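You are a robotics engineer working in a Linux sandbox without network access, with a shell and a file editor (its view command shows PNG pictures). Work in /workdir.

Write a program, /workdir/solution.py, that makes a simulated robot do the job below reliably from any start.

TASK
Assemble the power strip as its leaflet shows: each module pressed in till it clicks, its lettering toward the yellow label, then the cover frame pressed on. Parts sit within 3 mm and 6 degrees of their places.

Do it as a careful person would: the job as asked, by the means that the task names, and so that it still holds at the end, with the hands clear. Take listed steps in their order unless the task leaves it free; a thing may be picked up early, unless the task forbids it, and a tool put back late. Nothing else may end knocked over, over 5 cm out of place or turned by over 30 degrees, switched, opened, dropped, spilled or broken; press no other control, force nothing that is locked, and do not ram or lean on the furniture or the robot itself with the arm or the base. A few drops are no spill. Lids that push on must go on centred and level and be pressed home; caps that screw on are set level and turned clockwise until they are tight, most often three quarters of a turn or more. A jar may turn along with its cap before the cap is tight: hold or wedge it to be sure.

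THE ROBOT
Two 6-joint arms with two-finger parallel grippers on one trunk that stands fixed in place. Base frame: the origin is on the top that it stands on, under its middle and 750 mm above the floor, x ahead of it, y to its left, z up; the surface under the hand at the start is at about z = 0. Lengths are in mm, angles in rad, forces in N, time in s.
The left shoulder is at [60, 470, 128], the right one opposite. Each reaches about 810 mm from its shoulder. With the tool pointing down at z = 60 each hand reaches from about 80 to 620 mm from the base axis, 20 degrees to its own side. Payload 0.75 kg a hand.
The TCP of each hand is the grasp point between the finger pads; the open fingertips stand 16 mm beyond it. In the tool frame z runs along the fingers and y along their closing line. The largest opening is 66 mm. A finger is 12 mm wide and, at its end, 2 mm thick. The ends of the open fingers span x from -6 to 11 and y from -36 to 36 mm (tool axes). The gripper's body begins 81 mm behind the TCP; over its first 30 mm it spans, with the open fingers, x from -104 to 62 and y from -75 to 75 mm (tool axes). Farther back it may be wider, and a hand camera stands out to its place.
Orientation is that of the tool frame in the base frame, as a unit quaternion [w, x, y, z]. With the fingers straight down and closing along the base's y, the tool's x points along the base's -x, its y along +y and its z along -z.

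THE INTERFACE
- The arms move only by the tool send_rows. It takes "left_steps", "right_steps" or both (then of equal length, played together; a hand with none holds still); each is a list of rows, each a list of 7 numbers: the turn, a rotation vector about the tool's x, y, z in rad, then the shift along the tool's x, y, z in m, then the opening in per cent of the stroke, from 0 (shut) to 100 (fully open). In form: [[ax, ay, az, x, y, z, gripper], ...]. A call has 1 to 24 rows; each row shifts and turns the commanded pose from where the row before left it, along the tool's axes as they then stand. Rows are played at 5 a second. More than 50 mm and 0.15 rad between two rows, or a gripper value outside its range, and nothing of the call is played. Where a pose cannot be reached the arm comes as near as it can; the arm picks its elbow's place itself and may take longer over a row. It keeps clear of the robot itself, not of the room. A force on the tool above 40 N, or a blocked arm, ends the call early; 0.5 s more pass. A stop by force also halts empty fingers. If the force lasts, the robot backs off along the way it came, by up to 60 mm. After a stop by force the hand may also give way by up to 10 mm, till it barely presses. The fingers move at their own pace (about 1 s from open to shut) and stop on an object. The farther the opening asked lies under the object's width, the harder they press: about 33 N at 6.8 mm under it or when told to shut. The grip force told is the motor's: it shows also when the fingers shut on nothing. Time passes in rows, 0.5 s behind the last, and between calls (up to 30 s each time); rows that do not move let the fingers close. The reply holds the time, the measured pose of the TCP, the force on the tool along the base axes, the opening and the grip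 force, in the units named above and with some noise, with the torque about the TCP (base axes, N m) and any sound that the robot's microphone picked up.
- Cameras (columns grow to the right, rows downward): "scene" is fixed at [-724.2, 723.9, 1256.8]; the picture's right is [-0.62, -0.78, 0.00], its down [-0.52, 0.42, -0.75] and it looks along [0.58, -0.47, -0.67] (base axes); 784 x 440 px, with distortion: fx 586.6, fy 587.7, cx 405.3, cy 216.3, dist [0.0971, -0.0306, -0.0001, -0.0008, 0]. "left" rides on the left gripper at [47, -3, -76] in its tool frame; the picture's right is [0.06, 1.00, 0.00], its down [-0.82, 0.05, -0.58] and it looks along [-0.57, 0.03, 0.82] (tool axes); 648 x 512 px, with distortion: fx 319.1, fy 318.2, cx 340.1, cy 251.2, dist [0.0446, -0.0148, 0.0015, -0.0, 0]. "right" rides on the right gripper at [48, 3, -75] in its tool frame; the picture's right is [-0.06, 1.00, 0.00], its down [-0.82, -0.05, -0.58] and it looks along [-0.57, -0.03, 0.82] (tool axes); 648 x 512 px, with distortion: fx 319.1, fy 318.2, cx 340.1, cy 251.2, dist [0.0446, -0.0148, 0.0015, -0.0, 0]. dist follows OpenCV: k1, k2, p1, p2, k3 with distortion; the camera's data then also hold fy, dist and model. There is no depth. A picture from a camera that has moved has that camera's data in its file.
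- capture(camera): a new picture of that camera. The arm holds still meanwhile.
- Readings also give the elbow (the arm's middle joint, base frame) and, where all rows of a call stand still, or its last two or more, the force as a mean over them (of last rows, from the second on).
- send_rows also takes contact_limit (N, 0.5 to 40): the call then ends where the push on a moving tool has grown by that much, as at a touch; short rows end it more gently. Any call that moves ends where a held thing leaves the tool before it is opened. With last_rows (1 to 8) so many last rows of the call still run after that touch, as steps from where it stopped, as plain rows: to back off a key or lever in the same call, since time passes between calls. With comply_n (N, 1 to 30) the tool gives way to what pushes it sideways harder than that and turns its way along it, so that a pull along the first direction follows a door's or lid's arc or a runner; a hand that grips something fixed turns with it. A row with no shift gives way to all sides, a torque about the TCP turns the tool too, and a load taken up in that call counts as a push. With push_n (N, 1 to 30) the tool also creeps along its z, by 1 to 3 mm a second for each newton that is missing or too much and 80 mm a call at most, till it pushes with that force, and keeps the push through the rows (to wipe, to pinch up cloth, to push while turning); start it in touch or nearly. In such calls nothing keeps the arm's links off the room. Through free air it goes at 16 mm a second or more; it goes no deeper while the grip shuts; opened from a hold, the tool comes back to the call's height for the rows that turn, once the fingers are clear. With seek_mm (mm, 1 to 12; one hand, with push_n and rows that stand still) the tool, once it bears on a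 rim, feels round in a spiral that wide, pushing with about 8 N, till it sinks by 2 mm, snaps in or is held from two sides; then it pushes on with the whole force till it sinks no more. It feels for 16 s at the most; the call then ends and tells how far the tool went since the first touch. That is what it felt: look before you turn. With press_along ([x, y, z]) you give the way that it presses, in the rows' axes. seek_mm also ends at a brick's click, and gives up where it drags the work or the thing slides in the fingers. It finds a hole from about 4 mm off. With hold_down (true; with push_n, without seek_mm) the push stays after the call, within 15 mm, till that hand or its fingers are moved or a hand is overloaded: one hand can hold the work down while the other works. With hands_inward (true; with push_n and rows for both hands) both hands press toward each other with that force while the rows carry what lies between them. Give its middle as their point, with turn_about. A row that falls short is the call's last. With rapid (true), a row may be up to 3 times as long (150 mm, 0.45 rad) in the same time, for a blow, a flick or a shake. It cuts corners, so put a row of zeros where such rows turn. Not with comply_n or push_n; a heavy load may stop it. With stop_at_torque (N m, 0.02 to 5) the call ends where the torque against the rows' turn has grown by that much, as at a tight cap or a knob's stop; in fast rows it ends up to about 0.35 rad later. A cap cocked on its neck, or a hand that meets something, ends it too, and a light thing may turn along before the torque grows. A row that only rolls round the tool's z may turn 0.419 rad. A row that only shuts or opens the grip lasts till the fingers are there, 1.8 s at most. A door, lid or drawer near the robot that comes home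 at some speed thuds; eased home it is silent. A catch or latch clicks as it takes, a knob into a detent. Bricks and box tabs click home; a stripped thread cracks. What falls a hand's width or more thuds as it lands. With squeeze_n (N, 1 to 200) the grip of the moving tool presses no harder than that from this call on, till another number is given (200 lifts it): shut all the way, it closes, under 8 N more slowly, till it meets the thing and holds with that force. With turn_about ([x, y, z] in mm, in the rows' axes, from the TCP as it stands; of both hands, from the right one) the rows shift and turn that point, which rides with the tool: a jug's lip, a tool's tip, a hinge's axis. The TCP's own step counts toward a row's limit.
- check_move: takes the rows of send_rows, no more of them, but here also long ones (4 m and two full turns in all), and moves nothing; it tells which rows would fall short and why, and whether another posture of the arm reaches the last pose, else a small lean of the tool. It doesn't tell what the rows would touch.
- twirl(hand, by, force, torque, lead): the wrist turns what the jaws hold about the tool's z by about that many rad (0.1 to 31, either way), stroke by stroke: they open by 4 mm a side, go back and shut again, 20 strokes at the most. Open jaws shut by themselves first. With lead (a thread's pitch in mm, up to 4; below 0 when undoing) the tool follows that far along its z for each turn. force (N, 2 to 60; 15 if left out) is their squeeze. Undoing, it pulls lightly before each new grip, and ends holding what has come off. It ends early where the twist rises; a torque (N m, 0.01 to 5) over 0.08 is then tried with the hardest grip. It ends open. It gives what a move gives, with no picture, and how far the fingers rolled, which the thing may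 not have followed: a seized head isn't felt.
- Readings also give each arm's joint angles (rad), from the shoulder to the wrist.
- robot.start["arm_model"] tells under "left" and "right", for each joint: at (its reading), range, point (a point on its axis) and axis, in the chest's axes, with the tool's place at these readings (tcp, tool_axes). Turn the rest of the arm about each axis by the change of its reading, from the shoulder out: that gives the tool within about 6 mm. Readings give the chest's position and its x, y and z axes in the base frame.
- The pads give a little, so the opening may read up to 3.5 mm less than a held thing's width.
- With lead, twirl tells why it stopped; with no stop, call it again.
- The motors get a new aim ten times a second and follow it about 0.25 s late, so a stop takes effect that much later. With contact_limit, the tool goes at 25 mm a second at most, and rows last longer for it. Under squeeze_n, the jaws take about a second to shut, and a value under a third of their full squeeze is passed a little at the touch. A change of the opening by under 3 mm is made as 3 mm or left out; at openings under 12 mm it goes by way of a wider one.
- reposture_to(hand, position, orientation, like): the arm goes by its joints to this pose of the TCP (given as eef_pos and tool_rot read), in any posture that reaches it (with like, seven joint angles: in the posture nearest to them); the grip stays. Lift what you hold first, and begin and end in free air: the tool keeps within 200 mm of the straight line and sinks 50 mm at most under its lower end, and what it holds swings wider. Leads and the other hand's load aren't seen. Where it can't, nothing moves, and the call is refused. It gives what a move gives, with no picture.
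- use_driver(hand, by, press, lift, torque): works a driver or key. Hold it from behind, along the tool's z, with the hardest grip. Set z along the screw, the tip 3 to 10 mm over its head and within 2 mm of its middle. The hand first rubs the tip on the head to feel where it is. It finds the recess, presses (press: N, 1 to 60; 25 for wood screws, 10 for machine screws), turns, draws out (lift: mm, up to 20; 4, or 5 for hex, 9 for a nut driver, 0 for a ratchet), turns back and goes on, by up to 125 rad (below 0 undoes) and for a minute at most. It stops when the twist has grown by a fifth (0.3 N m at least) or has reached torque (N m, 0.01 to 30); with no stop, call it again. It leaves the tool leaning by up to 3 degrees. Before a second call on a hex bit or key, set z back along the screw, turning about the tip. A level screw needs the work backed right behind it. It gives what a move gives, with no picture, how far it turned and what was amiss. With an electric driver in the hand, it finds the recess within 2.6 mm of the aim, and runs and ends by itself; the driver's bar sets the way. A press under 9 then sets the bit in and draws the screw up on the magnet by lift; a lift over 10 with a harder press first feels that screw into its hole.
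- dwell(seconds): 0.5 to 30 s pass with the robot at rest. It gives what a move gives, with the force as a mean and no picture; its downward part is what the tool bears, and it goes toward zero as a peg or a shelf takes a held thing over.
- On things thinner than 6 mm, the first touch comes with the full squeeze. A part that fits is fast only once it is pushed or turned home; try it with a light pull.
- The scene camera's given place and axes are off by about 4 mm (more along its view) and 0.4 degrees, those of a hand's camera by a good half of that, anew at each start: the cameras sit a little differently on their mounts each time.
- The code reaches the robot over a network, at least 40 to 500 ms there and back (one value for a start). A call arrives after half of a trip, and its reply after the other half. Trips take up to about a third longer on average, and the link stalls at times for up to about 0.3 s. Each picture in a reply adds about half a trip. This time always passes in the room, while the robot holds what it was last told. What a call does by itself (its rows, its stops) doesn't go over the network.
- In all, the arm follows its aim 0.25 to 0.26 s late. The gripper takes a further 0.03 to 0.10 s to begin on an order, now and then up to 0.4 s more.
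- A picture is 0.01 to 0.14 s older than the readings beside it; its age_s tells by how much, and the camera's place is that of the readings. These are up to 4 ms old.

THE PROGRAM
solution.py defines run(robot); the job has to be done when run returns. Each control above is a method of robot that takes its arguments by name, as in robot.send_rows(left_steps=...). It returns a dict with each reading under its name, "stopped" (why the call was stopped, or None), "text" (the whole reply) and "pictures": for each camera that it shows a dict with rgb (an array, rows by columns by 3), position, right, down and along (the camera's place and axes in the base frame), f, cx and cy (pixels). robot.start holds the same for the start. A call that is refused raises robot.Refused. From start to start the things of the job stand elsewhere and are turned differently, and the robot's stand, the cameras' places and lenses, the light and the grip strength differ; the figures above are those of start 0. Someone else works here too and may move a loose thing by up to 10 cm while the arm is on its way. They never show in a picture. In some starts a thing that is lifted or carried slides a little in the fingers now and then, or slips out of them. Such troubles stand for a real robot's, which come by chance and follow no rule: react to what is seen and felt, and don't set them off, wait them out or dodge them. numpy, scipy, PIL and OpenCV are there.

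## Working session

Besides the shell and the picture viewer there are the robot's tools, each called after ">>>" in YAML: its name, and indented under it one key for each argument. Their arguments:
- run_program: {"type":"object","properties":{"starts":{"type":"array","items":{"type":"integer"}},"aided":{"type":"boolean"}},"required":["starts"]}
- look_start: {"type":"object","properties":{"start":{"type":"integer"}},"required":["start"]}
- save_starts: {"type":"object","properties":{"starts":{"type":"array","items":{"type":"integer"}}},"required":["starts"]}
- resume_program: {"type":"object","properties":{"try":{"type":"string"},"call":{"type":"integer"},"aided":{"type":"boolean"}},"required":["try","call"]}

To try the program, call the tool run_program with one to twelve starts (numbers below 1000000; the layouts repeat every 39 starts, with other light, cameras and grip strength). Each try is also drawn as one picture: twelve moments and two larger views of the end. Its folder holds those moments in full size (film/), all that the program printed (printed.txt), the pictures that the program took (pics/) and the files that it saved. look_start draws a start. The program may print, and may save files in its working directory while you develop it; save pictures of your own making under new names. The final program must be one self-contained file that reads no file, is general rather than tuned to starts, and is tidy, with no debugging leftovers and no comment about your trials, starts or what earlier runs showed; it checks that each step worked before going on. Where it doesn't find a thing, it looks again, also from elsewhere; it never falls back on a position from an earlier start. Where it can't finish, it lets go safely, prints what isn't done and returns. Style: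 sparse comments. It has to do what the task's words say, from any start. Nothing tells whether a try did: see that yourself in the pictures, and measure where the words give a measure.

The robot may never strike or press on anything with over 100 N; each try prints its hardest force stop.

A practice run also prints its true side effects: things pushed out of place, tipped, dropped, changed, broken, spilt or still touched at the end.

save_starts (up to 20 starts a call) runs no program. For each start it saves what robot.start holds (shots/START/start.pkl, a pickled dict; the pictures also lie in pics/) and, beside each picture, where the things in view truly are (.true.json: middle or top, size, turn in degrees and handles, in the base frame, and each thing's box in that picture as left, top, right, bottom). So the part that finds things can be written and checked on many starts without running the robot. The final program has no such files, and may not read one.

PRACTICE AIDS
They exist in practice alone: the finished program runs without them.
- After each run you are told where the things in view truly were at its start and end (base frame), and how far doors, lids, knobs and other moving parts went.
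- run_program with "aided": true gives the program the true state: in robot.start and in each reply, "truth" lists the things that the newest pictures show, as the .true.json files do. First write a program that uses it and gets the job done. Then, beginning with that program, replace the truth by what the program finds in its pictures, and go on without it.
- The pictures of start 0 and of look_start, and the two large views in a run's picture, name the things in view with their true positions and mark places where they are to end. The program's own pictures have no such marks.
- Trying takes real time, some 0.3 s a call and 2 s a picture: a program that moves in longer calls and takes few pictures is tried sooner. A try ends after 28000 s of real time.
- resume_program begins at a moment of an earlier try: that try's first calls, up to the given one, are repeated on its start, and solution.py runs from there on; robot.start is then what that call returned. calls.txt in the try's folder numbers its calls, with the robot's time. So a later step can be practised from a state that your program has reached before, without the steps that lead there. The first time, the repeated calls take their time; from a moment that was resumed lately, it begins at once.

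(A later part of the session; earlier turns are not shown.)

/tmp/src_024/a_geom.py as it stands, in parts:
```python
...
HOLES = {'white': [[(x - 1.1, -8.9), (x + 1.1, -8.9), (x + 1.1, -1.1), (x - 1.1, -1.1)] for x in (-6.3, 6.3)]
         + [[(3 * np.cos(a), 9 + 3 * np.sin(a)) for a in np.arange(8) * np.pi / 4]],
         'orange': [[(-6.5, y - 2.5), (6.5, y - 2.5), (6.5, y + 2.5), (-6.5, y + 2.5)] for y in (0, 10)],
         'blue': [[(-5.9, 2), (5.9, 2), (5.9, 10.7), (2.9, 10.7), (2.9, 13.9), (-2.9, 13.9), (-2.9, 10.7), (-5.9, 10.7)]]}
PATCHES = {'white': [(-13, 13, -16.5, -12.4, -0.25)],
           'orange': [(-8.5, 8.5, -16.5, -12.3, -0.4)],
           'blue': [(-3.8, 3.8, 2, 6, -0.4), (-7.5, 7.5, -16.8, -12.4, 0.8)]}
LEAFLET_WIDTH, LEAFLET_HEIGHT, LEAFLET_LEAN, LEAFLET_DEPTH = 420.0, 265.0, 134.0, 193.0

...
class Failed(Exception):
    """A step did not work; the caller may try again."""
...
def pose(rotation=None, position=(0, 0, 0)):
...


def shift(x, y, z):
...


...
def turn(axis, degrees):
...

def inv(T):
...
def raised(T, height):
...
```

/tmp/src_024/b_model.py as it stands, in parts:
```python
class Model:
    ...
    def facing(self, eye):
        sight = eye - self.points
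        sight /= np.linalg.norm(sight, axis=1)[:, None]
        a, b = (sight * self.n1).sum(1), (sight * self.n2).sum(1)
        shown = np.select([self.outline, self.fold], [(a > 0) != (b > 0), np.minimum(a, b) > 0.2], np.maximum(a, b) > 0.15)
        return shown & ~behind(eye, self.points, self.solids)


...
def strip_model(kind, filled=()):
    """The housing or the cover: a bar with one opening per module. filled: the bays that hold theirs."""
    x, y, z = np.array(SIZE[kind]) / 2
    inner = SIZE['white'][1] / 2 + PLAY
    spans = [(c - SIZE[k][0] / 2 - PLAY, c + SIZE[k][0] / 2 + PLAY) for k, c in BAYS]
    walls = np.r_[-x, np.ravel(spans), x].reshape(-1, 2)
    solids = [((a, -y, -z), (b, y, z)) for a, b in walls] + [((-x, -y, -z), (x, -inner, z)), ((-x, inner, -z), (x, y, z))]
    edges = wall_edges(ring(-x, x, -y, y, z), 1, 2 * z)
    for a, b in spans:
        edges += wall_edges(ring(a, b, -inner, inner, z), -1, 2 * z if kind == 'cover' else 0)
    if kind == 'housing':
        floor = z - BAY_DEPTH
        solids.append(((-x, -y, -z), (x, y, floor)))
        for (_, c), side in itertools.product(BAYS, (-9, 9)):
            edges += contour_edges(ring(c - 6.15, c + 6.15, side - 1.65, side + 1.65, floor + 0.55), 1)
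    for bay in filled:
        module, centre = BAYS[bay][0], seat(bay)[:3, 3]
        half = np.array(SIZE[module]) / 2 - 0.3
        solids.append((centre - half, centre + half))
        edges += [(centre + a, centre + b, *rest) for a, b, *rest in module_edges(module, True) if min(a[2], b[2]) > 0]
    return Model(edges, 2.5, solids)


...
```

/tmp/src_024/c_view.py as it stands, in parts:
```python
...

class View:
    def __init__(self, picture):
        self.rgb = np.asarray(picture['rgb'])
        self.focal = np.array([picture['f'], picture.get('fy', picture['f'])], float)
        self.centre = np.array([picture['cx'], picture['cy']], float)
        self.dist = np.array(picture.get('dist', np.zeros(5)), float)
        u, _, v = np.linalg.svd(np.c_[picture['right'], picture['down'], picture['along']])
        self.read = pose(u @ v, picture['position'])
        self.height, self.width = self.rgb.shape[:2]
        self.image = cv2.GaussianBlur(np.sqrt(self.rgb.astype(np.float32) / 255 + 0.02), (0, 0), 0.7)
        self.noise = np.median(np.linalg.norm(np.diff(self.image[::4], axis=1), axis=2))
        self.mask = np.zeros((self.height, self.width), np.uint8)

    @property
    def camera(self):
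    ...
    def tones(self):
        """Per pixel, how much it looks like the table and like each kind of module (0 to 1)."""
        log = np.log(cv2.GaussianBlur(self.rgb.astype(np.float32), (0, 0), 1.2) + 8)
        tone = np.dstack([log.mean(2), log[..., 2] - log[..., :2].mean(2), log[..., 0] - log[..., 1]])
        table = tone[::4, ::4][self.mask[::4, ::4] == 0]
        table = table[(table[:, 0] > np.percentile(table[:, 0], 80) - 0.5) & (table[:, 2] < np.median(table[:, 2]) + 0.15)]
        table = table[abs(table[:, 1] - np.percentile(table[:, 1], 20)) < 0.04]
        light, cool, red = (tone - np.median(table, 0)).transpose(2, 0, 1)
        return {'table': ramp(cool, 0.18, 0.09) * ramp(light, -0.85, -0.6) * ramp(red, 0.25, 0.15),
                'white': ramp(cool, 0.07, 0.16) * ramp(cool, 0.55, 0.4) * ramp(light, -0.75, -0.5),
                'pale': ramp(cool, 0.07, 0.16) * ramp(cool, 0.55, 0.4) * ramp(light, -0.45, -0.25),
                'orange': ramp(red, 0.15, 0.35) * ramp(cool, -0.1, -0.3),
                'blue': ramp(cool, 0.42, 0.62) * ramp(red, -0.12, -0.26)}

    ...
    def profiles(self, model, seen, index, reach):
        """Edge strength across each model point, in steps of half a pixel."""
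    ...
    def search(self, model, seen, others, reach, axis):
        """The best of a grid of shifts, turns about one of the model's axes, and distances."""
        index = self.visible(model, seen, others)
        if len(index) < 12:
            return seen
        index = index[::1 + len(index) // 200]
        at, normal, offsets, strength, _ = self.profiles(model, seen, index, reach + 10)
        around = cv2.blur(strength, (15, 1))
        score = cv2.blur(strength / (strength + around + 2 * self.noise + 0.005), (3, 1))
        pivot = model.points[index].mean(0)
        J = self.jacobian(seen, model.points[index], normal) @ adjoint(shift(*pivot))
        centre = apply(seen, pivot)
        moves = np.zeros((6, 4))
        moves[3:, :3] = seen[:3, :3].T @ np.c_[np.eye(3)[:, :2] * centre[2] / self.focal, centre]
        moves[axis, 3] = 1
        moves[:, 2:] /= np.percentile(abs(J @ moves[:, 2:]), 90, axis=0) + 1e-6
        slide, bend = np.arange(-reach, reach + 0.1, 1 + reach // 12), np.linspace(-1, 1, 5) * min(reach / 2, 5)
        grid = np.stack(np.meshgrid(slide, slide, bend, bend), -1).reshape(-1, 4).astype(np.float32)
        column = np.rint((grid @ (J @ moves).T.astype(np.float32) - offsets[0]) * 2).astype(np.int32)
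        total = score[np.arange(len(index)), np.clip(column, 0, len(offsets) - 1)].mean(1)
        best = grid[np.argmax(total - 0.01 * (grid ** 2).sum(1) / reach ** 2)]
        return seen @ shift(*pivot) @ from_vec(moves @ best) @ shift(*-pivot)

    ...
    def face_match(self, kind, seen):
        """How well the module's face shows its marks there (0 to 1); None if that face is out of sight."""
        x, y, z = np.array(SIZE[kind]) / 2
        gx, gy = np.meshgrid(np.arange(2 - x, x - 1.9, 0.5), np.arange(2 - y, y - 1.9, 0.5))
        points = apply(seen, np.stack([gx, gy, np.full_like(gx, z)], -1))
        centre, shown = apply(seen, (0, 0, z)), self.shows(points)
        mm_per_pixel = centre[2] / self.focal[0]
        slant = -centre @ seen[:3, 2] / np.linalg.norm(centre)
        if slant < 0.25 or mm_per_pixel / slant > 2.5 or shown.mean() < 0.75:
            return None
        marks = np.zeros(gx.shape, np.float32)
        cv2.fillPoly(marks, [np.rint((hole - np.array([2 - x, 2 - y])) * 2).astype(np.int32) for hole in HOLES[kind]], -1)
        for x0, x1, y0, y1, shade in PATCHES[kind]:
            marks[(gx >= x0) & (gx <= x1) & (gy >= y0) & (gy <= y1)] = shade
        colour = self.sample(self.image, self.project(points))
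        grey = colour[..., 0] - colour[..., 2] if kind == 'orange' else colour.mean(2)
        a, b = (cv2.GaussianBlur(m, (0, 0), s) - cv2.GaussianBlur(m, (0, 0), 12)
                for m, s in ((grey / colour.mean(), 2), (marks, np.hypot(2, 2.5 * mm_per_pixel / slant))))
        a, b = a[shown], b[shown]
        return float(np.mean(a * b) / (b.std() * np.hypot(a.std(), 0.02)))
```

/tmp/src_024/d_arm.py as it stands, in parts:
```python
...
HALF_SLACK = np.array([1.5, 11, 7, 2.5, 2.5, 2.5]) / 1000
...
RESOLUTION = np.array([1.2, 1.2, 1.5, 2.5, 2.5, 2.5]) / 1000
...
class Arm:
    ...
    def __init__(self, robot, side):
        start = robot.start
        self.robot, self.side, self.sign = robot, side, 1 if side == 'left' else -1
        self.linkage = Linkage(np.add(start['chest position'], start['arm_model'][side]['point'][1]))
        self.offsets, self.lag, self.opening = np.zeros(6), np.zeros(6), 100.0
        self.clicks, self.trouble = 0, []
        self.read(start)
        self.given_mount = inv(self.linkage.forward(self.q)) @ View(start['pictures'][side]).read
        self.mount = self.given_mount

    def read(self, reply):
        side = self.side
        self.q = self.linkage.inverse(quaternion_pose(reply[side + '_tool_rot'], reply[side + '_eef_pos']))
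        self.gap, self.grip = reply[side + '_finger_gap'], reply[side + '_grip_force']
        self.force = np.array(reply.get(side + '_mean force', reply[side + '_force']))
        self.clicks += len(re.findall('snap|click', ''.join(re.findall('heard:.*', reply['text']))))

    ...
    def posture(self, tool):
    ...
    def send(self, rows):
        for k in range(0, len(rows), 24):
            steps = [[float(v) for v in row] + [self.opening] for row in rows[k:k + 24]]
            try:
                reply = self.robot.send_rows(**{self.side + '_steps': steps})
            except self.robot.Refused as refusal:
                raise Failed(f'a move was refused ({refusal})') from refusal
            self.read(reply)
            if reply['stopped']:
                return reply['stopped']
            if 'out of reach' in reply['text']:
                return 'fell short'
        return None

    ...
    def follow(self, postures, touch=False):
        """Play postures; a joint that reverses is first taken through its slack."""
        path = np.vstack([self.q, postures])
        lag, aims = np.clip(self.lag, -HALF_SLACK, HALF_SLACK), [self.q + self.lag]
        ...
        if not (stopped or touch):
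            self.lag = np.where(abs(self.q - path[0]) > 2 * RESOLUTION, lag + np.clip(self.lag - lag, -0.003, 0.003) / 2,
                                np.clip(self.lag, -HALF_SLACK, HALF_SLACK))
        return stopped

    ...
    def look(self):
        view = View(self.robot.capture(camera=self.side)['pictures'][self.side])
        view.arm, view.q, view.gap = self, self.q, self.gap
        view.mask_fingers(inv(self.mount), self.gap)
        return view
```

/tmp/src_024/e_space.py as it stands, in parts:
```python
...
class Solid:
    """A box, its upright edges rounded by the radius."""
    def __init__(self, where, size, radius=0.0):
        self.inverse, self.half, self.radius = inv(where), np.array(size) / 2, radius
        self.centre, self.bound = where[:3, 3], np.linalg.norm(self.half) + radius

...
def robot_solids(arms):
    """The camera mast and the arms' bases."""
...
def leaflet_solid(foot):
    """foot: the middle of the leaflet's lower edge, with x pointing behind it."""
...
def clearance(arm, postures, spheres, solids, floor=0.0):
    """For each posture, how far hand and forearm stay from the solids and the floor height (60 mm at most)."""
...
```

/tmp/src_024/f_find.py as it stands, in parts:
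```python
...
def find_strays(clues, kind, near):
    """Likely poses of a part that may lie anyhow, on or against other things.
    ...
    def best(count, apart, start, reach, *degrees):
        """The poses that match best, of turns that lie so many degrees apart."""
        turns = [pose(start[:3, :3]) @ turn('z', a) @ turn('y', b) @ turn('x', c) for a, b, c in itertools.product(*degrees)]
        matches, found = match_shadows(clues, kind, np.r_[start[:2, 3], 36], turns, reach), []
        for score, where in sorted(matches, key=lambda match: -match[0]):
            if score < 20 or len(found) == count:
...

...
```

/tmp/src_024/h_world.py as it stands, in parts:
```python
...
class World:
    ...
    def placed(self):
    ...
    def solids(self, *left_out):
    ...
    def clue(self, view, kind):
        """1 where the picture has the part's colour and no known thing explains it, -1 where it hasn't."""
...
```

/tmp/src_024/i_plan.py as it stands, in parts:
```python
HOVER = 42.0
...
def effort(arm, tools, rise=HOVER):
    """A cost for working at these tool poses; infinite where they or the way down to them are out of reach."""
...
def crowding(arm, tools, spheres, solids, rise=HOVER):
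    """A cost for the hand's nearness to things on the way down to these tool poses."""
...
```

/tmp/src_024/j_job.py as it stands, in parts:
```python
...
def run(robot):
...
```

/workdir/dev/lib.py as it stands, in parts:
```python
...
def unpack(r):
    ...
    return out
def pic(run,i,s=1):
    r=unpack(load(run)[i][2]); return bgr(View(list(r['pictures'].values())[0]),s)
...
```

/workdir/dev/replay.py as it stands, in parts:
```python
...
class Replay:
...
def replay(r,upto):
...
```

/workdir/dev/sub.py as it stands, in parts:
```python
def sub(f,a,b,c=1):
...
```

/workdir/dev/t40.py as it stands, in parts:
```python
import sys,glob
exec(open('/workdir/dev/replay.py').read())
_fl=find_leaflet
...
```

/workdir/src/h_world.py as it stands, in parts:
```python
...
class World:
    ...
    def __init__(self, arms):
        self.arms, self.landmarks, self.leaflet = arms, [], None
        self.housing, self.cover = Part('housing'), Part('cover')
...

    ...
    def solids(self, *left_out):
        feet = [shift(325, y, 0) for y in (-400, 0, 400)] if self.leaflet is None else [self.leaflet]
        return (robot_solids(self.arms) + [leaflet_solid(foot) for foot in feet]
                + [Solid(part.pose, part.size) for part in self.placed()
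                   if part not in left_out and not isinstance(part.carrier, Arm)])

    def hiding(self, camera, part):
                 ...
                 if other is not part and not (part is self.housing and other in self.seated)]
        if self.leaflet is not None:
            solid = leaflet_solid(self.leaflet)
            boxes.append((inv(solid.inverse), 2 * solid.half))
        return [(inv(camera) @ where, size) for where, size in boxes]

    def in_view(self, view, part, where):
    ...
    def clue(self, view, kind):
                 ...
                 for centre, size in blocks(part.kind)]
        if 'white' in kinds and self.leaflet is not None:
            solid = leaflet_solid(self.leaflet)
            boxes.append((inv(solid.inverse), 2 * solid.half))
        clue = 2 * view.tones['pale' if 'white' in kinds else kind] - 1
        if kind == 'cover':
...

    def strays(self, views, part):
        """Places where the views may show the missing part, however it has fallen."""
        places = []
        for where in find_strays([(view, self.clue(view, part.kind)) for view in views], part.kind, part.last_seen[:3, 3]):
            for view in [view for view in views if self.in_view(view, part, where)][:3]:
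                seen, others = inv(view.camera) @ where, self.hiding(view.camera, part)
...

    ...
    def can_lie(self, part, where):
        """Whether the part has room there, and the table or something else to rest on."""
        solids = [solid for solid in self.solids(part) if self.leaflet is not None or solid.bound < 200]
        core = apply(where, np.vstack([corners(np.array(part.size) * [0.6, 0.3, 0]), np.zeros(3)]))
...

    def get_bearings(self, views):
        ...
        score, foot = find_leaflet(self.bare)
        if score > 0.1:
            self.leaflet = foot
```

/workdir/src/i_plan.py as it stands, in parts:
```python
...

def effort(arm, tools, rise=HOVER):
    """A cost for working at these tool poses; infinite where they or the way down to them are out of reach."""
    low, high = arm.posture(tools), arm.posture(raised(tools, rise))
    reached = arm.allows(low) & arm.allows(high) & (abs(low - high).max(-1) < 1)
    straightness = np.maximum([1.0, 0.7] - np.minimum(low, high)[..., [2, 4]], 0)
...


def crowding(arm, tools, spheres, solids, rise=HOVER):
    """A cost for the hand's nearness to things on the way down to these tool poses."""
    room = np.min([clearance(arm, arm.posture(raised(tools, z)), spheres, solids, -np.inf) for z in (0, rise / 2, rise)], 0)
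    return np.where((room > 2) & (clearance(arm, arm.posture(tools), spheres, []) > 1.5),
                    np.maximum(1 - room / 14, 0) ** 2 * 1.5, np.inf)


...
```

```bash
cd /workdir && python - <<'P'
import glob,re,numpy as np,collections
cnt=collections.Counter()
for n in ('014','015','016','017','018','019','020','021','024'):
  for d in sorted(glob.glob(f'runs/{n}_start*')):
    try: L=open(d+'/out.txt').read().split('\n')
    except: continue
    kind=None; ev=[]; k=0
    for l in L:
        w=l.split()
        if len(w)<3: continue
        if w[1]=='PICK': kind=w[2]; cnt[kind]+=1; k+=1; h=0
        elif w[1]=='hold':
            v=np.array(re.search(r'\[(.*?)\]',l).group(1).split(),float); h+=1
            if np.linalg.norm(v[3:])>2.6: ev.append(f'{k}:{kind[0]}h{h} {w[0]} {v[3:]} a{np.linalg.norm(v[:3]):.0f}')
        elif w[1]=='TROUBLE' and 'left the tool' in l: ev.append(f'{k}:{kind[0]}h{h} {w[0]} OUT')
    if ev: print(d[5:],' | '.join(ev))
print(cnt)
P
```

```text
015_start0 1:wh1 #41 OUT
015_start2 1:wh1 #39 [-0.2  0.6 -2.8] a1 | 4:oh0 #166 OUT | 6:bh1 #223 [ 1.6 -0.8 -2.3] a0 | 8:bh2 #282 [ 1.7 -0.7  2.1] a1 | 8:bh3 #285 [-1.3  0.7 -4.1] a1
015_start4 3:wh1 #119 [-0.2  0.4 -2.6] a1 | 4:oh2 #157 [ 0.1 -0.1 -7.6] a1 | 5:bh2 #199 [ 0.1  0.1 -2.6] a4
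016_start0 1:wh2 #42 [ 0.3  0.1 -3.3] a1 | 7:bh1 #283 [2.5 0.1 6.4] a4 | 8:bh2 #308 [-1.   0.6 -6. ] a4 | 8:bh4 #315 [ 1.4 -0.9  2. ] a2 | 11:bh2 #379 [ 3.9 -1.3  5.4] a12 | 11:bh3 #383 [-5.   1.3 -4.3] a13 | 12:bh2 #403 [ 1.8 -0.1  2.1] a7 | 12:bh4 #410 [-1.5  0.9 -5.9] a4
016_start1 4:wh1 #128 [-1.2 -0.   3.3] a1
016_start3 11:bh1 #369 [-2.9 -2.  -1.5] a2 | 11:bh4 #379 [ 5.5 -1.2  4.9] a0 | 11:bh5 #382 [-5.8  1.  -5.3] a1 | 11:bh6 #386 [ 5.7 -0.8  5.2] a1 | 11:bh7 #389 [-5.5  1.2 -5. ] a0 | 11:bh8 #393 [ 5.2 -1.1  4.7] a1 | 11:bh9 #396 [-5.3  1.2 -4.8] a2 | 12:bh1 #425 [-1.6  4.9  1.1] a0
016_start5 4:wh1 #123 [3.3 0.8 1.7] a1 | 6:oh1 #179 OUT | 7:oh1 #214 [ 0.5  6.2 -1.2] a2 | 7:oh2 #218 [-0.  -0.3  4. ] a1 | 10:bh1 #346 [-0.   0.3  2.6] a1 | 11:bh1 #368 [ 0.3  0.8 -3.8] a1
016_start6 3:wh2 #91 [-0.6 -0.1 -6.1] a2 | 4:wh1 #143 [ 3.3 -1.4  0.2] a1 | 9:bh1 #361 [2.5 0.4 1. ] a1
018_start1 1:wh2 #41 [ 0.  -0.1 -3.7] a1 | 1:wh5 #51 [-0.1  0.1 -5. ] a1 | 3:wh1 #103 [-1.2  0.6  3.3] a0 | 4:wh2 #145 [ 0.  -0.4 -6.2] a1 | 6:oh2 #209 [ 0.3 -0.1 -5.3] a0 | 9:bh1 #330 [-2.7  0.9 -3.7] a1 | 9:bh2 #333 [ 2.1 -0.7 -2.4] a0
018_start10 1:wh2 #41 [-0.8 -0.1 -5. ] a0 | 3:wh1 #111 [ 0.9  0.2 -3. ] a0 | 4:oh1 #167 [ 1.4  0.6 -3.8] a0 | 4:oh2 #170 [-0.4  0.1 -3.4] a1 | 5:bh1 #210 [-1.1  1.  -3.9] a0 | 7:bh1 #304 [-1.5  1.5 -2.6] a1 | 8:bh1 #324 [ 1.9  1.  -3.8] a1
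018_start11 2:wh1 #78 [-1.5 -1.2  1.8] a0
018_start14 9:bh2 #337 [-3.5  0.2 -0. ] a0 | 10:bh2 #357 [-1.7  0.2 -2. ] a1 | 11:bh2 #376 [ 0.2  0.  -8.3] a0
018_start3 9:bh1 #318 [ 0.3 -1.7 -2.4] a0
018_start8 3:wh1 #127 [ 3.9 -0.   0.7] a0 | 6:bh1 #231 [-1.4 -1.1 -2.1] a0
018_start9 1:wh1 #40 [-2.7  0.2  0.9] a0
019_start13 1:wh2 #41 [ 0.2  0.1 -5. ] a1 | 4:oh1 #162 [-1.1 -0.5  4.9] a0 | 5:bh1 #217 [1.5 1.4 2.7] a1
019_start16 6:bh1 #217 [-1.  -2.  -2.1] a1
019_start17 3:wh1 #117 [-0.7  0.2 -3. ] a1 | 4:oh1 #155 [-1.5  0.8 -5.5] a1 | 5:oh1 #175 [ 2.  -0.2 -5.2] a1 | 5:oh2 #178 [-1.  -0.2 -2.7] a0 | 9:bh2 #311 [-6.8  0.1 -2.2] a1 | 10:bh1 #329 [-0.6  1.4 -2.4] a1 | 10:bh2 #331 [ 0.2  0.1 -3.8] a1
019_start18 9:ch2 #330 [-0.1  0.  -6.8] a1
019_start2 2:wh2 #79 [-0.2 -0.  -2.7] a0
019_start20 4:wh1 #127 [0.9 0.1 2.9] a0
019_start22 4:wh2 #130 [-0.1 -0.  -5. ] a1 | 8:bh1 #270 [0.6 0.1 2.6] a0
019_start23 4:oh1 #153 [1.5 1.5 2.2] a1
019_start4 1:wh2 #41 [ 0.1 -0.  -3.9] a1 | 7:bh1 #280 [ 0.3 -2.3 -1.9] a0
020_start24 2:wh2 #79 [-0.1  0.  -5.6] a1 | 7:bh1 #238 [-1.8  0.4 -6.6] a0
020_start25 2:wh1 #78 [-0.4  1.8 -5.2] a0 | 4:oh1 #156 [0.9 0.6 2.4] a0 | 6:bh1 #242 [2.3 0.8 4.4] a0
020_start27 2:wh3 #79 [ 0.  -0.  -5.1] a1 | 4:oh0 #146 OUT | 5:oh1 #167 OUT
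020_start28 9:ch2 #316 [ 0.1 -0.  -6.9] a0
020_start29 7:bh2 #270 [-2.3  0.  -2.3] a1 | 9:ch0 #323 OUT | 10:ch2 #346 [ 0.1  0.  -3.1] a0
020_start30 5:oh2 #158 [-0.2  0.1 -3.5] a1 | 6:bh2 #201 [-1.7  0.  -2.4] a0 | 8:bh1 #252 [-1.7 -0.5 -2.5] a0 | 9:ch2 #292 [ 0.1  0.  -6.5] a1
020_start31 1:wh1 #39 [-1.2 -0.7  2.4] a0 | 2:wh2 #81 [-0.2 -0.  -5.1] a1 | 3:wh2 #127 [-2.2 -0.  -3.5] a1
020_start32 1:wh2 #41 [-0.1 -0.1 -2.8] a1 | 3:wh2 #115 [-0.1  0.  -4.1] a1 | 9:ch1 #302 OUT
020_start33 5:oh1 #172 [-0.1 -0.1 -3.4] a1 | 6:bh1 #212 [1.9 2.7 2.6] a1
020_start34 2:wh2 #81 [-0.1  0.2 -4.6] a0 | 6:bh1 #251 [ 2.  -1.   4.4] a0
021_start0 1:wh2 #43 [-0.   0.1 -2.9] a1 | 5:bh1 #205 [2.3 1.2 4.1] a1 | 8:bh4 #296 [-1.1 -0.3 -3.4] a1
021_start24 5:bh2 #202 [ 0.3 -0.1 -4.5] a11 | 8:bh1 #277 [ 1.5 -0.6  2.4] a0
021_start27 2:wh2 #77 [-0.  -0.  -3.6] a0 | 3:wh1 #111 [-0.8  0.9  2.5] a1 | 7:bh1 #242 [-1.2 -0.4 -3.1] a0
021_start32 6:oh3 #186 [-0.  -0.1 -5.2] a0
021_start37 5:bh1 #193 [ 1.7 -0.4  3.9] a1 | 8:bh1 #272 [ 1.3 -0.4  3.4] a0
021_start5 6:oh2 #184 [-0.1  0.  -2.8] a0 | 7:bh2 #230 [-1.6 -0.  -2.2] a0 | 11:ch2 #346 [ 0.1  0.  -2.6] a1
021_start7 4:oh1 #145 [ 1.7 -1.4  1.8] a1 | 5:bh1 #214 [ 1.4 -0.3  2.5] a0
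024_start102 1:wh2 #41 [-0.2 -0.  -5.3] a0 | 4:oh2 #163 [ 0.2  0.  -5.6] a0 | 6:bh3 #230 [ 0.2  0.  -3.6] a0 | 9:bh1 #300 [-0.1 -0.4 -2.9] a0
024_start103 2:wh1 #46 [-0.5  0.3 -4.9] a0 | 2:wh1 #48 OUT | 5:wh2 #145 [ 2.3 -0.  -4.7] a0 | 9:bh1 #281 [ 2.6 -0.3  3.4] a0 | 11:ch1 #340 OUT | 12:ch0 #358 OUT
024_start104 8:bh1 #278 [0.9 0.5 3.1] a0
024_start105 2:wh1 #75 [-0.6 -0.8 -2.9] a1
024_start107 7:bh2 #267 [-2.4 -0.1 -6. ] a3
024_start108 3:wh1 #116 [ 0.7 -0.3 -5.1] a0
024_start109 10:ch2 #329 [-0.  -0.  -6.1] a1
024_start111 5:bh1 #189 [1.4 0.1 2.6] a0
Counter({'blue': 262, 'white': 216, 'orange': 78, 'cover': 66})
```

```bash
cd /workdir && cat dev/inject.py dev/sub.py; for n in 022 023; do python dev/brief.py $n | sed 's/.*\( c[LR] INJ\)/\1/' | cut -c1-330; done; grep -h "PICK cover" runs/0{19,20,21,24}*/out.txt | awk '{print $(NF-2)}' | sort | uniq -c
```

```text
RNG=np.random.default_rng(int(time.time())); DONE=set()
_ins=Hands.insert
def ins(s,arm,part,bay):
    if bay not in DONE and RNG.random()<DROP:
        DONE.add(bay); H=s.world.housing.pose
        for _ in range(200):
            x=RNG.uniform(-110,110) if bay is not None else RNG.uniform(-50,50)
            T=H@shift(x,RNG.uniform(-32,32),RNG.uniform(52,66) if bay is not None else 50)@turn('z',RNG.uniform(-70,70)*RNG.choice([.1,1]))@inv(part.offset)
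            q=arm.posture(T)
            if arm.allows(q) and clearance(arm,q,np.vstack([hand_spheres(66),load_spheres(part.offset,part.size)]),s.world.solids())[0]>8: break
        s.travel(arm,T); say(N(),'INJECT DROP'); arm.set_gap(66); raise Failed('injected')
    return _ins(s,arm,part,bay)
Hands.insert=ins
DROP=.8
def sub(f,a,b,c=1):
    f='/workdir/src/'+f; s=open(f).read(); assert a in s,(f,a); open(f,'w').write(s.replace(a,b,c))
def between(f,a,b,new):
    f='/workdir/src/'+f; s=open(f).read(); i=s.index(a); j=s.index(b,i+1) if b else len(s); open(f,'w').write(s[:i]+new+s[j:])
1: wL ok wR INJ {#81 injected} <white [248. -6. 41.] lean 15 up 2> wL ok wL {#128 white module is not where it was} <white [125. 238. 13.] lean 0 up 2> wL INJ {#146 injected} <white [251. -57. 46.] lean 26 up 0> i wL put wR {#182 white module is not where it was} <white [189. 221. 21.] lean 0 up 1> i wL {#198 white module is not
 cR INJ {#470 injected} <cover [208. -55. 47.] lean 1 up 2> cR ok real 727 cpu 201
 cL INJ {#622 injected} <cover [366. 20. 6.] lean 0 up 2> cL {NOCLICK #676} {NOCLICK #699} {NOCLICK #723} real 960 cpu 283
 cR INJ {#724 injected} ok real 933 cpu 254
 cL INJ {#612 injected} {#647 cover is not to be found} {#682 cover is not to be found} {#717 cover is not to be found} {#751 cover is not to be found} {#786 cover is not to be found} {#821 cover is not to be found} {#855 cover is not to be found} {#890 cover is not to be found} real 1615 cpu 604
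 cR INJ {#478 injected} <cover [ 240. -105. 47.] lean 1 up 2> cR ok real 770 cpu 223
 cR INJ {#507 injected} <cover [ 155. -145. 6.] lean 0 up 2> cR {NOCLICK #559} {NOCLICK #582} {NOCLICK #604} {#607 cover lies in its place but does not click} real 1063 cpu 235
 cR INJ {#470 injected} <cover [ 169. -203. 43.] lean 19 up 2> cR ok real 924 cpu 214
17: wL INJ {#41 injected} <white [144. -18. 43.] lean 0 up 2> wL ok wL INJ {#103 injected} <white [164. 86. 45.] lean 3 up 2> wL ok wR INJ {#165 injected} <white [146. 60. 43.] lean 33 up 2> {#172 no hand can take white module} <white [149. 61. 40.] lean 32 up 2> {#178 no hand can take white module} <white [153. 63. 32.] lean 15
 cR INJ {#606 injected} {#644 cover is not to be found} {#677 cover is not to be found} <cover [136. -81. 25.] lean 30 up 1> {#712 no hand can take cover} {#747 cover is not to be found} {#780 cover is not to be found} {#815 cover is not to be found} {#850 cover is not to be found} {#883 cover is not to be found} real 1900 cpu 7
 cR INJ {#527 injected} <cover [210. -20. 48.] lean 0 up 2> cR ok real 1036 cpu 246
 cR INJ {#464 injected} <cover [234. 34. 48.] lean 1 up 2> cL ok real 965 cpu 233
 cR INJ {#488 injected} <cover [245. -73. 46.] lean 1 up 2> cL ok real 1022 cpu 247
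 cR INJ {#517 injected} <cover [112. -63. 6.] lean 0 up 2> {#526 no hand can take cover} <cover [113. -65. 6.] lean 0 up 2> {#533 no hand can take cover} <cover [112. -63. 6.] lean 0 up 2> {#539 no hand can take cover} <cover [112. -62. 6.] lean 0 up 2> {#547 no hand can take cover} <cover [112. -62. 6.] lean 0 up 2> {#554 no ha
     45 0.0
      4 12.0
      1 15.0
      1 2.0
```

```bash
cd /workdir && python - <<'P'
exec(open('/workdir/dev/sub.py').read())
sub('a_geom.py',"""         'blue': [[(-5.9, 2), (5.9, 2), (5.9, 10.7), (2.9, 10.7), (2.9, 13.9), (-2.9, 13.9), (-2.9, 10.7), (-5.9, 10.7)]]}""",
"""         'blue': [[(-5.9, 2), (5.9, 2), (5.9, 10.7), (2.9, 10.7),
                   (2.9, 13.9), (-2.9, 13.9), (-2.9, 10.7), (-5.9, 10.7)]]}""")
sub('a_geom.py',"LEAFLET_WIDTH, LEAFLET_HEIGHT, LEAFLET_LEAN, LEAFLET_DEPTH = 420.0, 265.0, 134.0, 193.0","LEAFLET_WIDTH, LEAFLET_HEIGHT, LEAFLET_LEAN = 420.0, 265.0, 134.0")
sub('b_model.py',"""        shown = np.select([self.outline, self.fold], [(a > 0) != (b > 0), np.minimum(a, b) > 0.2], np.maximum(a, b) > 0.15)
""","""        shown = np.select([self.outline, self.fold], [(a > 0) != (b > 0), np.minimum(a, b) > 0.2],
                          np.maximum(a, b) > 0.15)
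""")
sub('b_model.py',"""    solids = [((a, -y, -z), (b, y, z)) for a, b in walls] + [((-x, -y, -z), (x, -inner, z)), ((-x, inner, -z), (x, y, z))]
""","""    solids = [((a, -y, -z), (b, y, z)) for a, b in walls]
    solids += [((-x, -y, -z), (x, -inner, z)), ((-x, inner, -z), (x, y, z))]
""")
sub('c_view.py',"""        table = table[(table[:, 0] > np.percentile(table[:, 0], 80) - 0.5) & (table[:, 2] < np.median(table[:, 2]) + 0.15)]
""","""        bright = table[:, 0] > np.percentile(table[:, 0], 80) - 0.5
        table = table[bright & (table[:, 2] < np.median(table[:, 2]) + 0.15)]
""")
sub('c_view.py',"""        cv2.fillPoly(marks, [np.rint((hole - np.array([2 - x, 2 - y])) * 2).astype(np.int32) for hole in HOLES[kind]], -1)
""","""        holes = [np.rint((hole - np.array([2 - x, 2 - y])) * 2).astype(np.int32) for hole in HOLES[kind]]
        cv2.fillPoly(marks, holes, -1)
""")
sub('c_view.py',"at, normal, offsets, strength, _ = self.profiles(model, seen, index, reach + 10)","_, normal, offsets, strength, _ = self.profiles(model, seen, index, reach + 10)")
sub('c_view.py',"""class View:
    def __init__(self, picture):
        self.rgb = np.asarray(picture['rgb'])
""","""class View:
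    \"\"\"A picture from an arm's camera, with the arm's readings at that time.\"\"\"

    def __init__(self, picture, arm):
        self.arm, self.q, self.gap = arm, arm.q, arm.gap
        self.rgb = np.asarray(picture['rgb'])
""")
sub('d_arm.py',"View(start['pictures'][side]).read","View(start['pictures'][side], self).read")
sub('d_arm.py',"""        view = View(self.robot.capture(camera=self.side)['pictures'][self.side])
        view.arm, view.q, view.gap = self, self.q, self.gap
""","""        view = View(self.robot.capture(camera=self.side)['pictures'][self.side], self)
""")
sub('d_arm.py',"self.gap, self.grip = reply[side + '_finger_gap'], reply[side + '_grip_force']","self.gap = reply[side + '_finger_gap']")
sub('d_arm.py',"""            self.lag = np.where(abs(self.q - path[0]) > 2 * RESOLUTION, lag + np.clip(self.lag - lag, -0.003, 0.003) / 2,
                                np.clip(self.lag, -HALF_SLACK, HALF_SLACK))
""","""            moved = abs(self.q - path[0]) > 2 * RESOLUTION
            self.lag = np.where(moved, lag + np.clip(self.lag - lag, -0.003, 0.003) / 2,
                                np.clip(self.lag, -HALF_SLACK, HALF_SLACK))
""")
sub('f_find.py',"""        turns = [pose(start[:3, :3]) @ turn('z', a) @ turn('y', b) @ turn('x', c) for a, b, c in itertools.product(*degrees)]
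""","""        turns = [pose(start[:3, :3]) @ turn('z', a) @ turn('y', b) @ turn('x', c)
                 for a, b, c in itertools.product(*degrees)]
""")
sub('h_world.py',"""        places = []
        for where in find_strays([(view, self.clue(view, part.kind)) for view in views], part.kind, part.last_seen[:3, 3]):
""","""        places, clues = [], [(view, self.clue(view, part.kind)) for view in views]
        for where in find_strays(clues, part.kind, part.last_seen[:3, 3]):
""")
sub('i_plan.py',"""    room = np.min([clearance(arm, arm.posture(raised(tools, z)), spheres, solids, -np.inf) for z in (0, rise / 2, rise)], 0)
""","""    room = np.min([clearance(arm, arm.posture(raised(tools, z)), spheres, solids, -np.inf)
                   for z in (0, HOVER / 2, HOVER)], 0)
""")
sub('i_plan.py',"def crowding(arm, tools, spheres, solids, rise=HOVER):","def crowding(arm, tools, spheres, solids):")
sub('i_plan.py',"def effort(arm, tools, rise=HOVER):","def effort(arm, tools):")
sub('i_plan.py',"arm.posture(raised(tools, rise))\n    reached","arm.posture(raised(tools, HOVER))\n    reached")
# the leaflet is a Solid, and is looked for again if it isn't found
sub('e_space.py',"""        self.inverse, self.half, self.radius = inv(where), np.array(size) / 2, radius
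""","""        self.pose, self.size, self.radius = where, np.array(size), radius
        self.inverse, self.half = inv(where), self.size / 2
""")
sub('h_world.py',"self.arms, self.landmarks, self.leaflet = arms, [], None","self.arms, self.landmarks, self.leaflet, self.bare = arms, [], None, None")
sub('h_world.py',"""        feet = [shift(325, y, 0) for y in (-400, 0, 400)] if self.leaflet is None else [self.leaflet]
        return (robot_solids(self.arms) + [leaflet_solid(foot) for foot in feet]
                + [Solid(part.pose, part.size) for part in self.placed()
                   if part not in left_out and not isinstance(part.carrier, Arm)])
""","""        # Till the leaflet is found, the arms keep out of the whole far side of the table.
        leaflets = [self.leaflet] if self.leaflet else [leaflet_solid(shift(325, y, 0)) for y in (-400, 0, 400)]
        return robot_solids(self.arms) + leaflets + [Solid(part.pose, part.size) for part in self.placed()
                                                     if part not in left_out and part.carrier not in self.arms]
""")
sub('h_world.py',"""        if self.leaflet is not None:
            solid = leaflet_solid(self.leaflet)
            boxes.append((inv(solid.inverse), 2 * solid.half))
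        return [(inv(camera) @ where, size) for where, size in boxes]
""","""        return [(inv(camera) @ where, size) for where, size in boxes + [(self.leaflet.pose, self.leaflet.size)]]
""")
sub('h_world.py',"""        if 'white' in kinds and self.leaflet is not None:
            solid = leaflet_solid(self.leaflet)
            boxes.append((inv(solid.inverse), 2 * solid.half))
""","""        if 'white' in kinds:
            boxes.append((self.leaflet.pose, self.leaflet.size))
""")
sub('h_world.py',"solids = [solid for solid in self.solids(part) if self.leaflet is not None or solid.bound < 200]","solids = self.solids(part)")
sub('h_world.py',"""        if score > 0.1:
            self.leaflet = foot""","""        if score < 0.1:
            raise Failed('the leaflet is not to be found')
        self.leaflet = leaflet_solid(foot)""")
P
./build.sh && awk 'length>120{print FILENAME": "FNR": "length}' src/*.py; cat dev/lib.py | head -50; export OMP_NUM_THREADS=1; time python - <<'P'
exec(open('/workdir/dev/replay.py').read())
job,R=replay('024_start105',10**6) if 0 else (None,None)
R=Replay('024_start105',10**6); n=len(R.L); mx=[0]
class Cmp(Replay):
    def __getattr__(s,name):
        def call(**kw):
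            s.i+=1; n,k,r=s.L[s.i]; assert n==name,(s.i,n,name)
            if name=='send_rows':
                (a,),(b,)=kw.values(),k.values(); assert len(a)==len(b),s.i; mx[0]=max(mx[0],abs(np.array(a)-np.array(b)).max())
            return unpack(r)
        return call
R=Cmp('024_start105',10**6); run(R); print(R.i,n,mx)
P
```

```text
1905 solution.py
import sys,glob,pickle
exec(''.join(open(f).read() for f in sorted(glob.glob('/workdir/src/[a-z]_*.py'))))
sys.path.insert(0,'/workdir'); sys.path.insert(0,'/workdir/dev')
from mont import mont
from data import shots
np.set_printoptions(precision=2,suppress=True,linewidth=170)
def bgr(v,s=1): return cv2.resize((255*(v.rgb[...,::-1]/255.)**.6).astype(np.uint8),None,fx=s,fy=s,interpolation=cv2.INTER_CUBIC)
def draw(v,model,seen,im=None,s=1,col=(0,0,255),others=()):
    if im is None: im=bgr(v,s)
    i=v.visible(model,seen,others)
    for x,y in (v.project(apply(seen,model.points[i]))+.5)*s-.5: cv2.circle(im,(int(round(x)),int(round(y))),1 if s>1.5 else 0,col,-1)
    return im
def tpose(t):
    T=shift(*t['centre'])@turn('z',t['yaw'])
    return T@turn('y',90) if t['tilt'] else T
def kind(t):
    return {'st':'housing','wh':'white','or':'orange','bl':'blue','co':'cover','po':'leaflet'}.get(t['name'][:2])
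import json
class FakeRobot:
    def __init__(s,st): s.start=pickle.load(open(f'/workdir/shots/{st}/start.pkl','rb'))
def layout(st):
    T={}
    for c in ['scene','left','right']:
        for t in json.load(open(f'/workdir/shots/{st}/pics/000_{c}.true.json'))['things']:
            if 'size' in t and kind(t): T[(t['name'],tuple(t['centre']))]=t
    return list(T.values())
def leaflet_foot(t): return shift(*t['centre'][:2],0)@turn('z',t['yaw']+90)@shift(-96.5,0,0)
def unpack(r):
    r=dict(r)
    if r.get('pictures'): r['pictures']={c:{k:(cv2.imdecode(v,1) if k=='rgb' else v) for k,v in p.items()} for c,p in r['pictures'].items()}
    return r
def load(run): return pickle.load(open(f'/workdir/runs/{run}/log.pkl','rb'))
def views(run):
    "arms and the hand views of a logged run"
    L=load(run)
    class R: start=unpack(L[0][2])
    arms={s:Arm(R,s) for s in ('left','right')}; V=[]
    for i,(n,kw,r) in enumerate(L):
        if 'left_eef_pos' in r:
            for a in arms.values(): a.read(r)
        if n=='capture' and kw['camera']!='scene':
            R.capture=staticmethod(lambda camera: unpack(r)); v=arms[kw['camera']].look(); v.call=i; v.truth=r.get('truth'); V.append(v)
    return list(arms.values()),V
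RUNS8=[f'008_start{s}' for s in (0,1,3,5,8,11,13,15,22,25,26,27)]
def commands(run):
    "per send_rows call: index, side, commanded joints (end), measured joints, reply, kwargs"
    L=load(run)
    class R: start=unpack(L[0][2])
    arms={s:Arm(R,s) for s in ('left','right')}; C={s:a.linkage.forward(a.q) for s,a in arms.items()}; out=[]
    for i,(n,kw,r) in enumerate(L):
The power strip is assembled.
288 289 [0]
real	1m43.445s
user	1m39.100s
sys	0m0.388s
```

```bash
cd /workdir && mkdir -p backup && cp -r src backup/src_tidy && cp -r src /tmp/src_tidy && for n in 022 023; do python dev/brief.py $n | grep "cover is not to be found" | cut -c1-12; done; cat dev/pics.py; cat dev/t30.py; grep -n "INJECT\|FIND" runs/023_start2/out.txt | tail -12 | head -5
```

```text
3: wL INJ {#
2: wR INJ {#
exec(open('/workdir/dev/lib.py').read())
S=[]
for a in sys.argv[1:]:
    r,lo,hi=a.split(':'); r=r.replace('_','_start'); S+=[(r,i) for i in caps(r) if int(lo)<=i<=int(hi)]
mont([pic(r,i,.55) for r,i in S],'/workdir/v/a.png',5,1,labels=[f'{r[9:]}#{i}' for r,i in S])
exec(open('/workdir/dev/replay.py').read())
r=sys.argv[1]; ims=[]; want=list(map(int,sys.argv[2:]))
_see=World.see
def see(w,v,wanted=None):
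    i=v.arm.robot.i; on=i in want and getattr(v,'shown',0)==0
    if on:
        v.shown=1; im=bgr(v)
        for p in w.placed(): draw(v,p.model,inv(v.camera)@p.pose,im,1,(0,0,255),w.hiding(v.camera,p))
        if wanted: print(i,'in view',w.in_view(v,wanted,wanted.pose),wanted.pose[:3,3])
    f=_see(w,v,wanted)
    if on:
        for p,x in f.items(): draw(v,p.model,x.seen,im,1,(0,255,0),w.hiding(v.camera,p))
        ims.append((i,im)); print(i,[(p.kind,round(float(x.quality),2),x.count) for p,x in f.items()],np.degrees([a.offsets for a in w.arms]).round(1).tolist())
    return f
World.see=see
job,R=replay(r,max(want))
mont([m for _,m in ims],'/workdir/v/a.png',min(len(ims),3),1,labels=[i for i,_ in ims])
194:#400 FIND blue
245:#519 INJECT DROP
247:#522 FIND blue
284:#605 INJECT DROP
286:#608 FIND cover
```

```bash
cd /workdir && python dev/pics.py 022_3:612:640 023_2:606:632 && tail -3 runs/022_start3/out.txt | cut -c1-200; ls runs/022_start3 runs/023_start2
```

```text
runs/022_start3:
calls.txt
film
film.png
log.pkl
out.txt
pics
printed.txt
solution.py

runs/023_start2:
calls.txt
film
film.png
log.pkl
out.txt
pics
printed.txt
solution.pyTraceback (most recent call last):
  File "/workdir/dev/pics.py", line 5, in <module>
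    mont([pic(r,i,.55) for r,i in S],'/workdir/v/a.png',5,1,labels=[f'{r[9:]}#{i}' for r,i in S])
          ~~~^^^^^^^^^
  File "<string>", line 61, in pic
TypeError: View.__init__() missing 1 required positional argument: 'arm'
```

View /workdir/v/a.png

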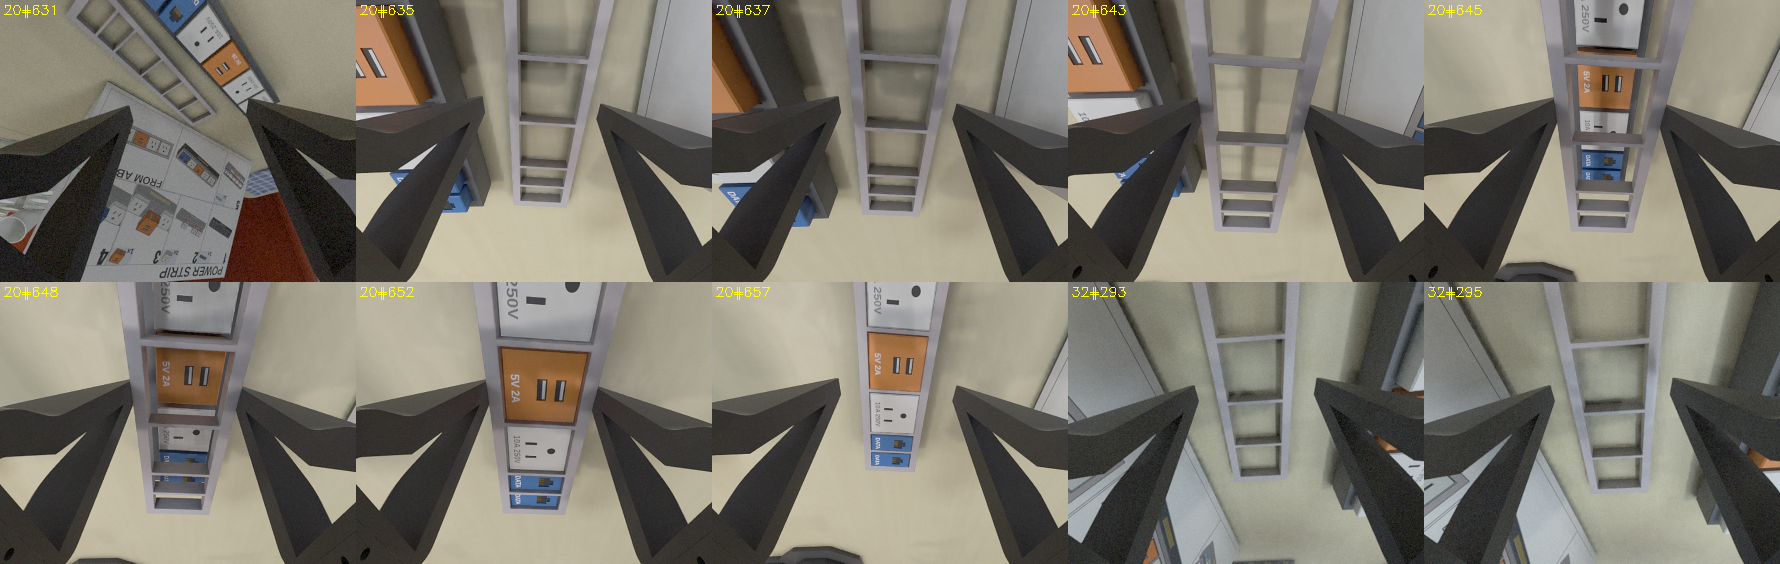

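```bash
cd /workdir && sed -n 58,66p dev/lib.py && python - <<'P'
import re
s=open('/workdir/dev/lib.py').read()
i=s.index('def pic(')
head,tail=s[:i],s[i:]
tail=re.sub(r'View\((.*?\])\)',r'View(\1,*([NOARM] if "arm" in View.__init__.__code__.co_varnames else []))',tail,1)
open('/workdir/dev/lib.py','w').write(head+'class NOARM: q=gap=None\n'+tail)
P
sed -n 58,66p dev/lib.py; python dev/pics.py 022_3:612:635 023_2:606:628
```

```text
        out.append((i,s,a.linkage.inverse(C[s]),a.q,r,kw))
    return out
def pic(run,i,s=1):
    r=unpack(load(run)[i][2]); return bgr(View(list(r['pictures'].values())[0]),s)
def caps(run): return [i for i,(n,_,_) in enumerate(load(run)) if n=='capture']
def close(runs,pick):
    "close views with their fits (dev/t31.py)"
    out=[]
    for r in runs:
        out.append((i,s,a.linkage.inverse(C[s]),a.q,r,kw))
    return out
class NOARM: q=gap=None
def pic(run,i,s=1):
    r=unpack(load(run)[i][2]); return bgr(View(list(r['pictures'].values())[0],*([NOARM] if "arm" in View.__init__.__code__.co_varnames else [])),s)
def caps(run): return [i for i,(n,_,_) in enumerate(load(run)) if n=='capture']
def close(runs,pick):
    "close views with their fits (dev/t31.py)"
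    out=[]<stdin>:5: DeprecationWarning: 'count' is passed as positional argument
```

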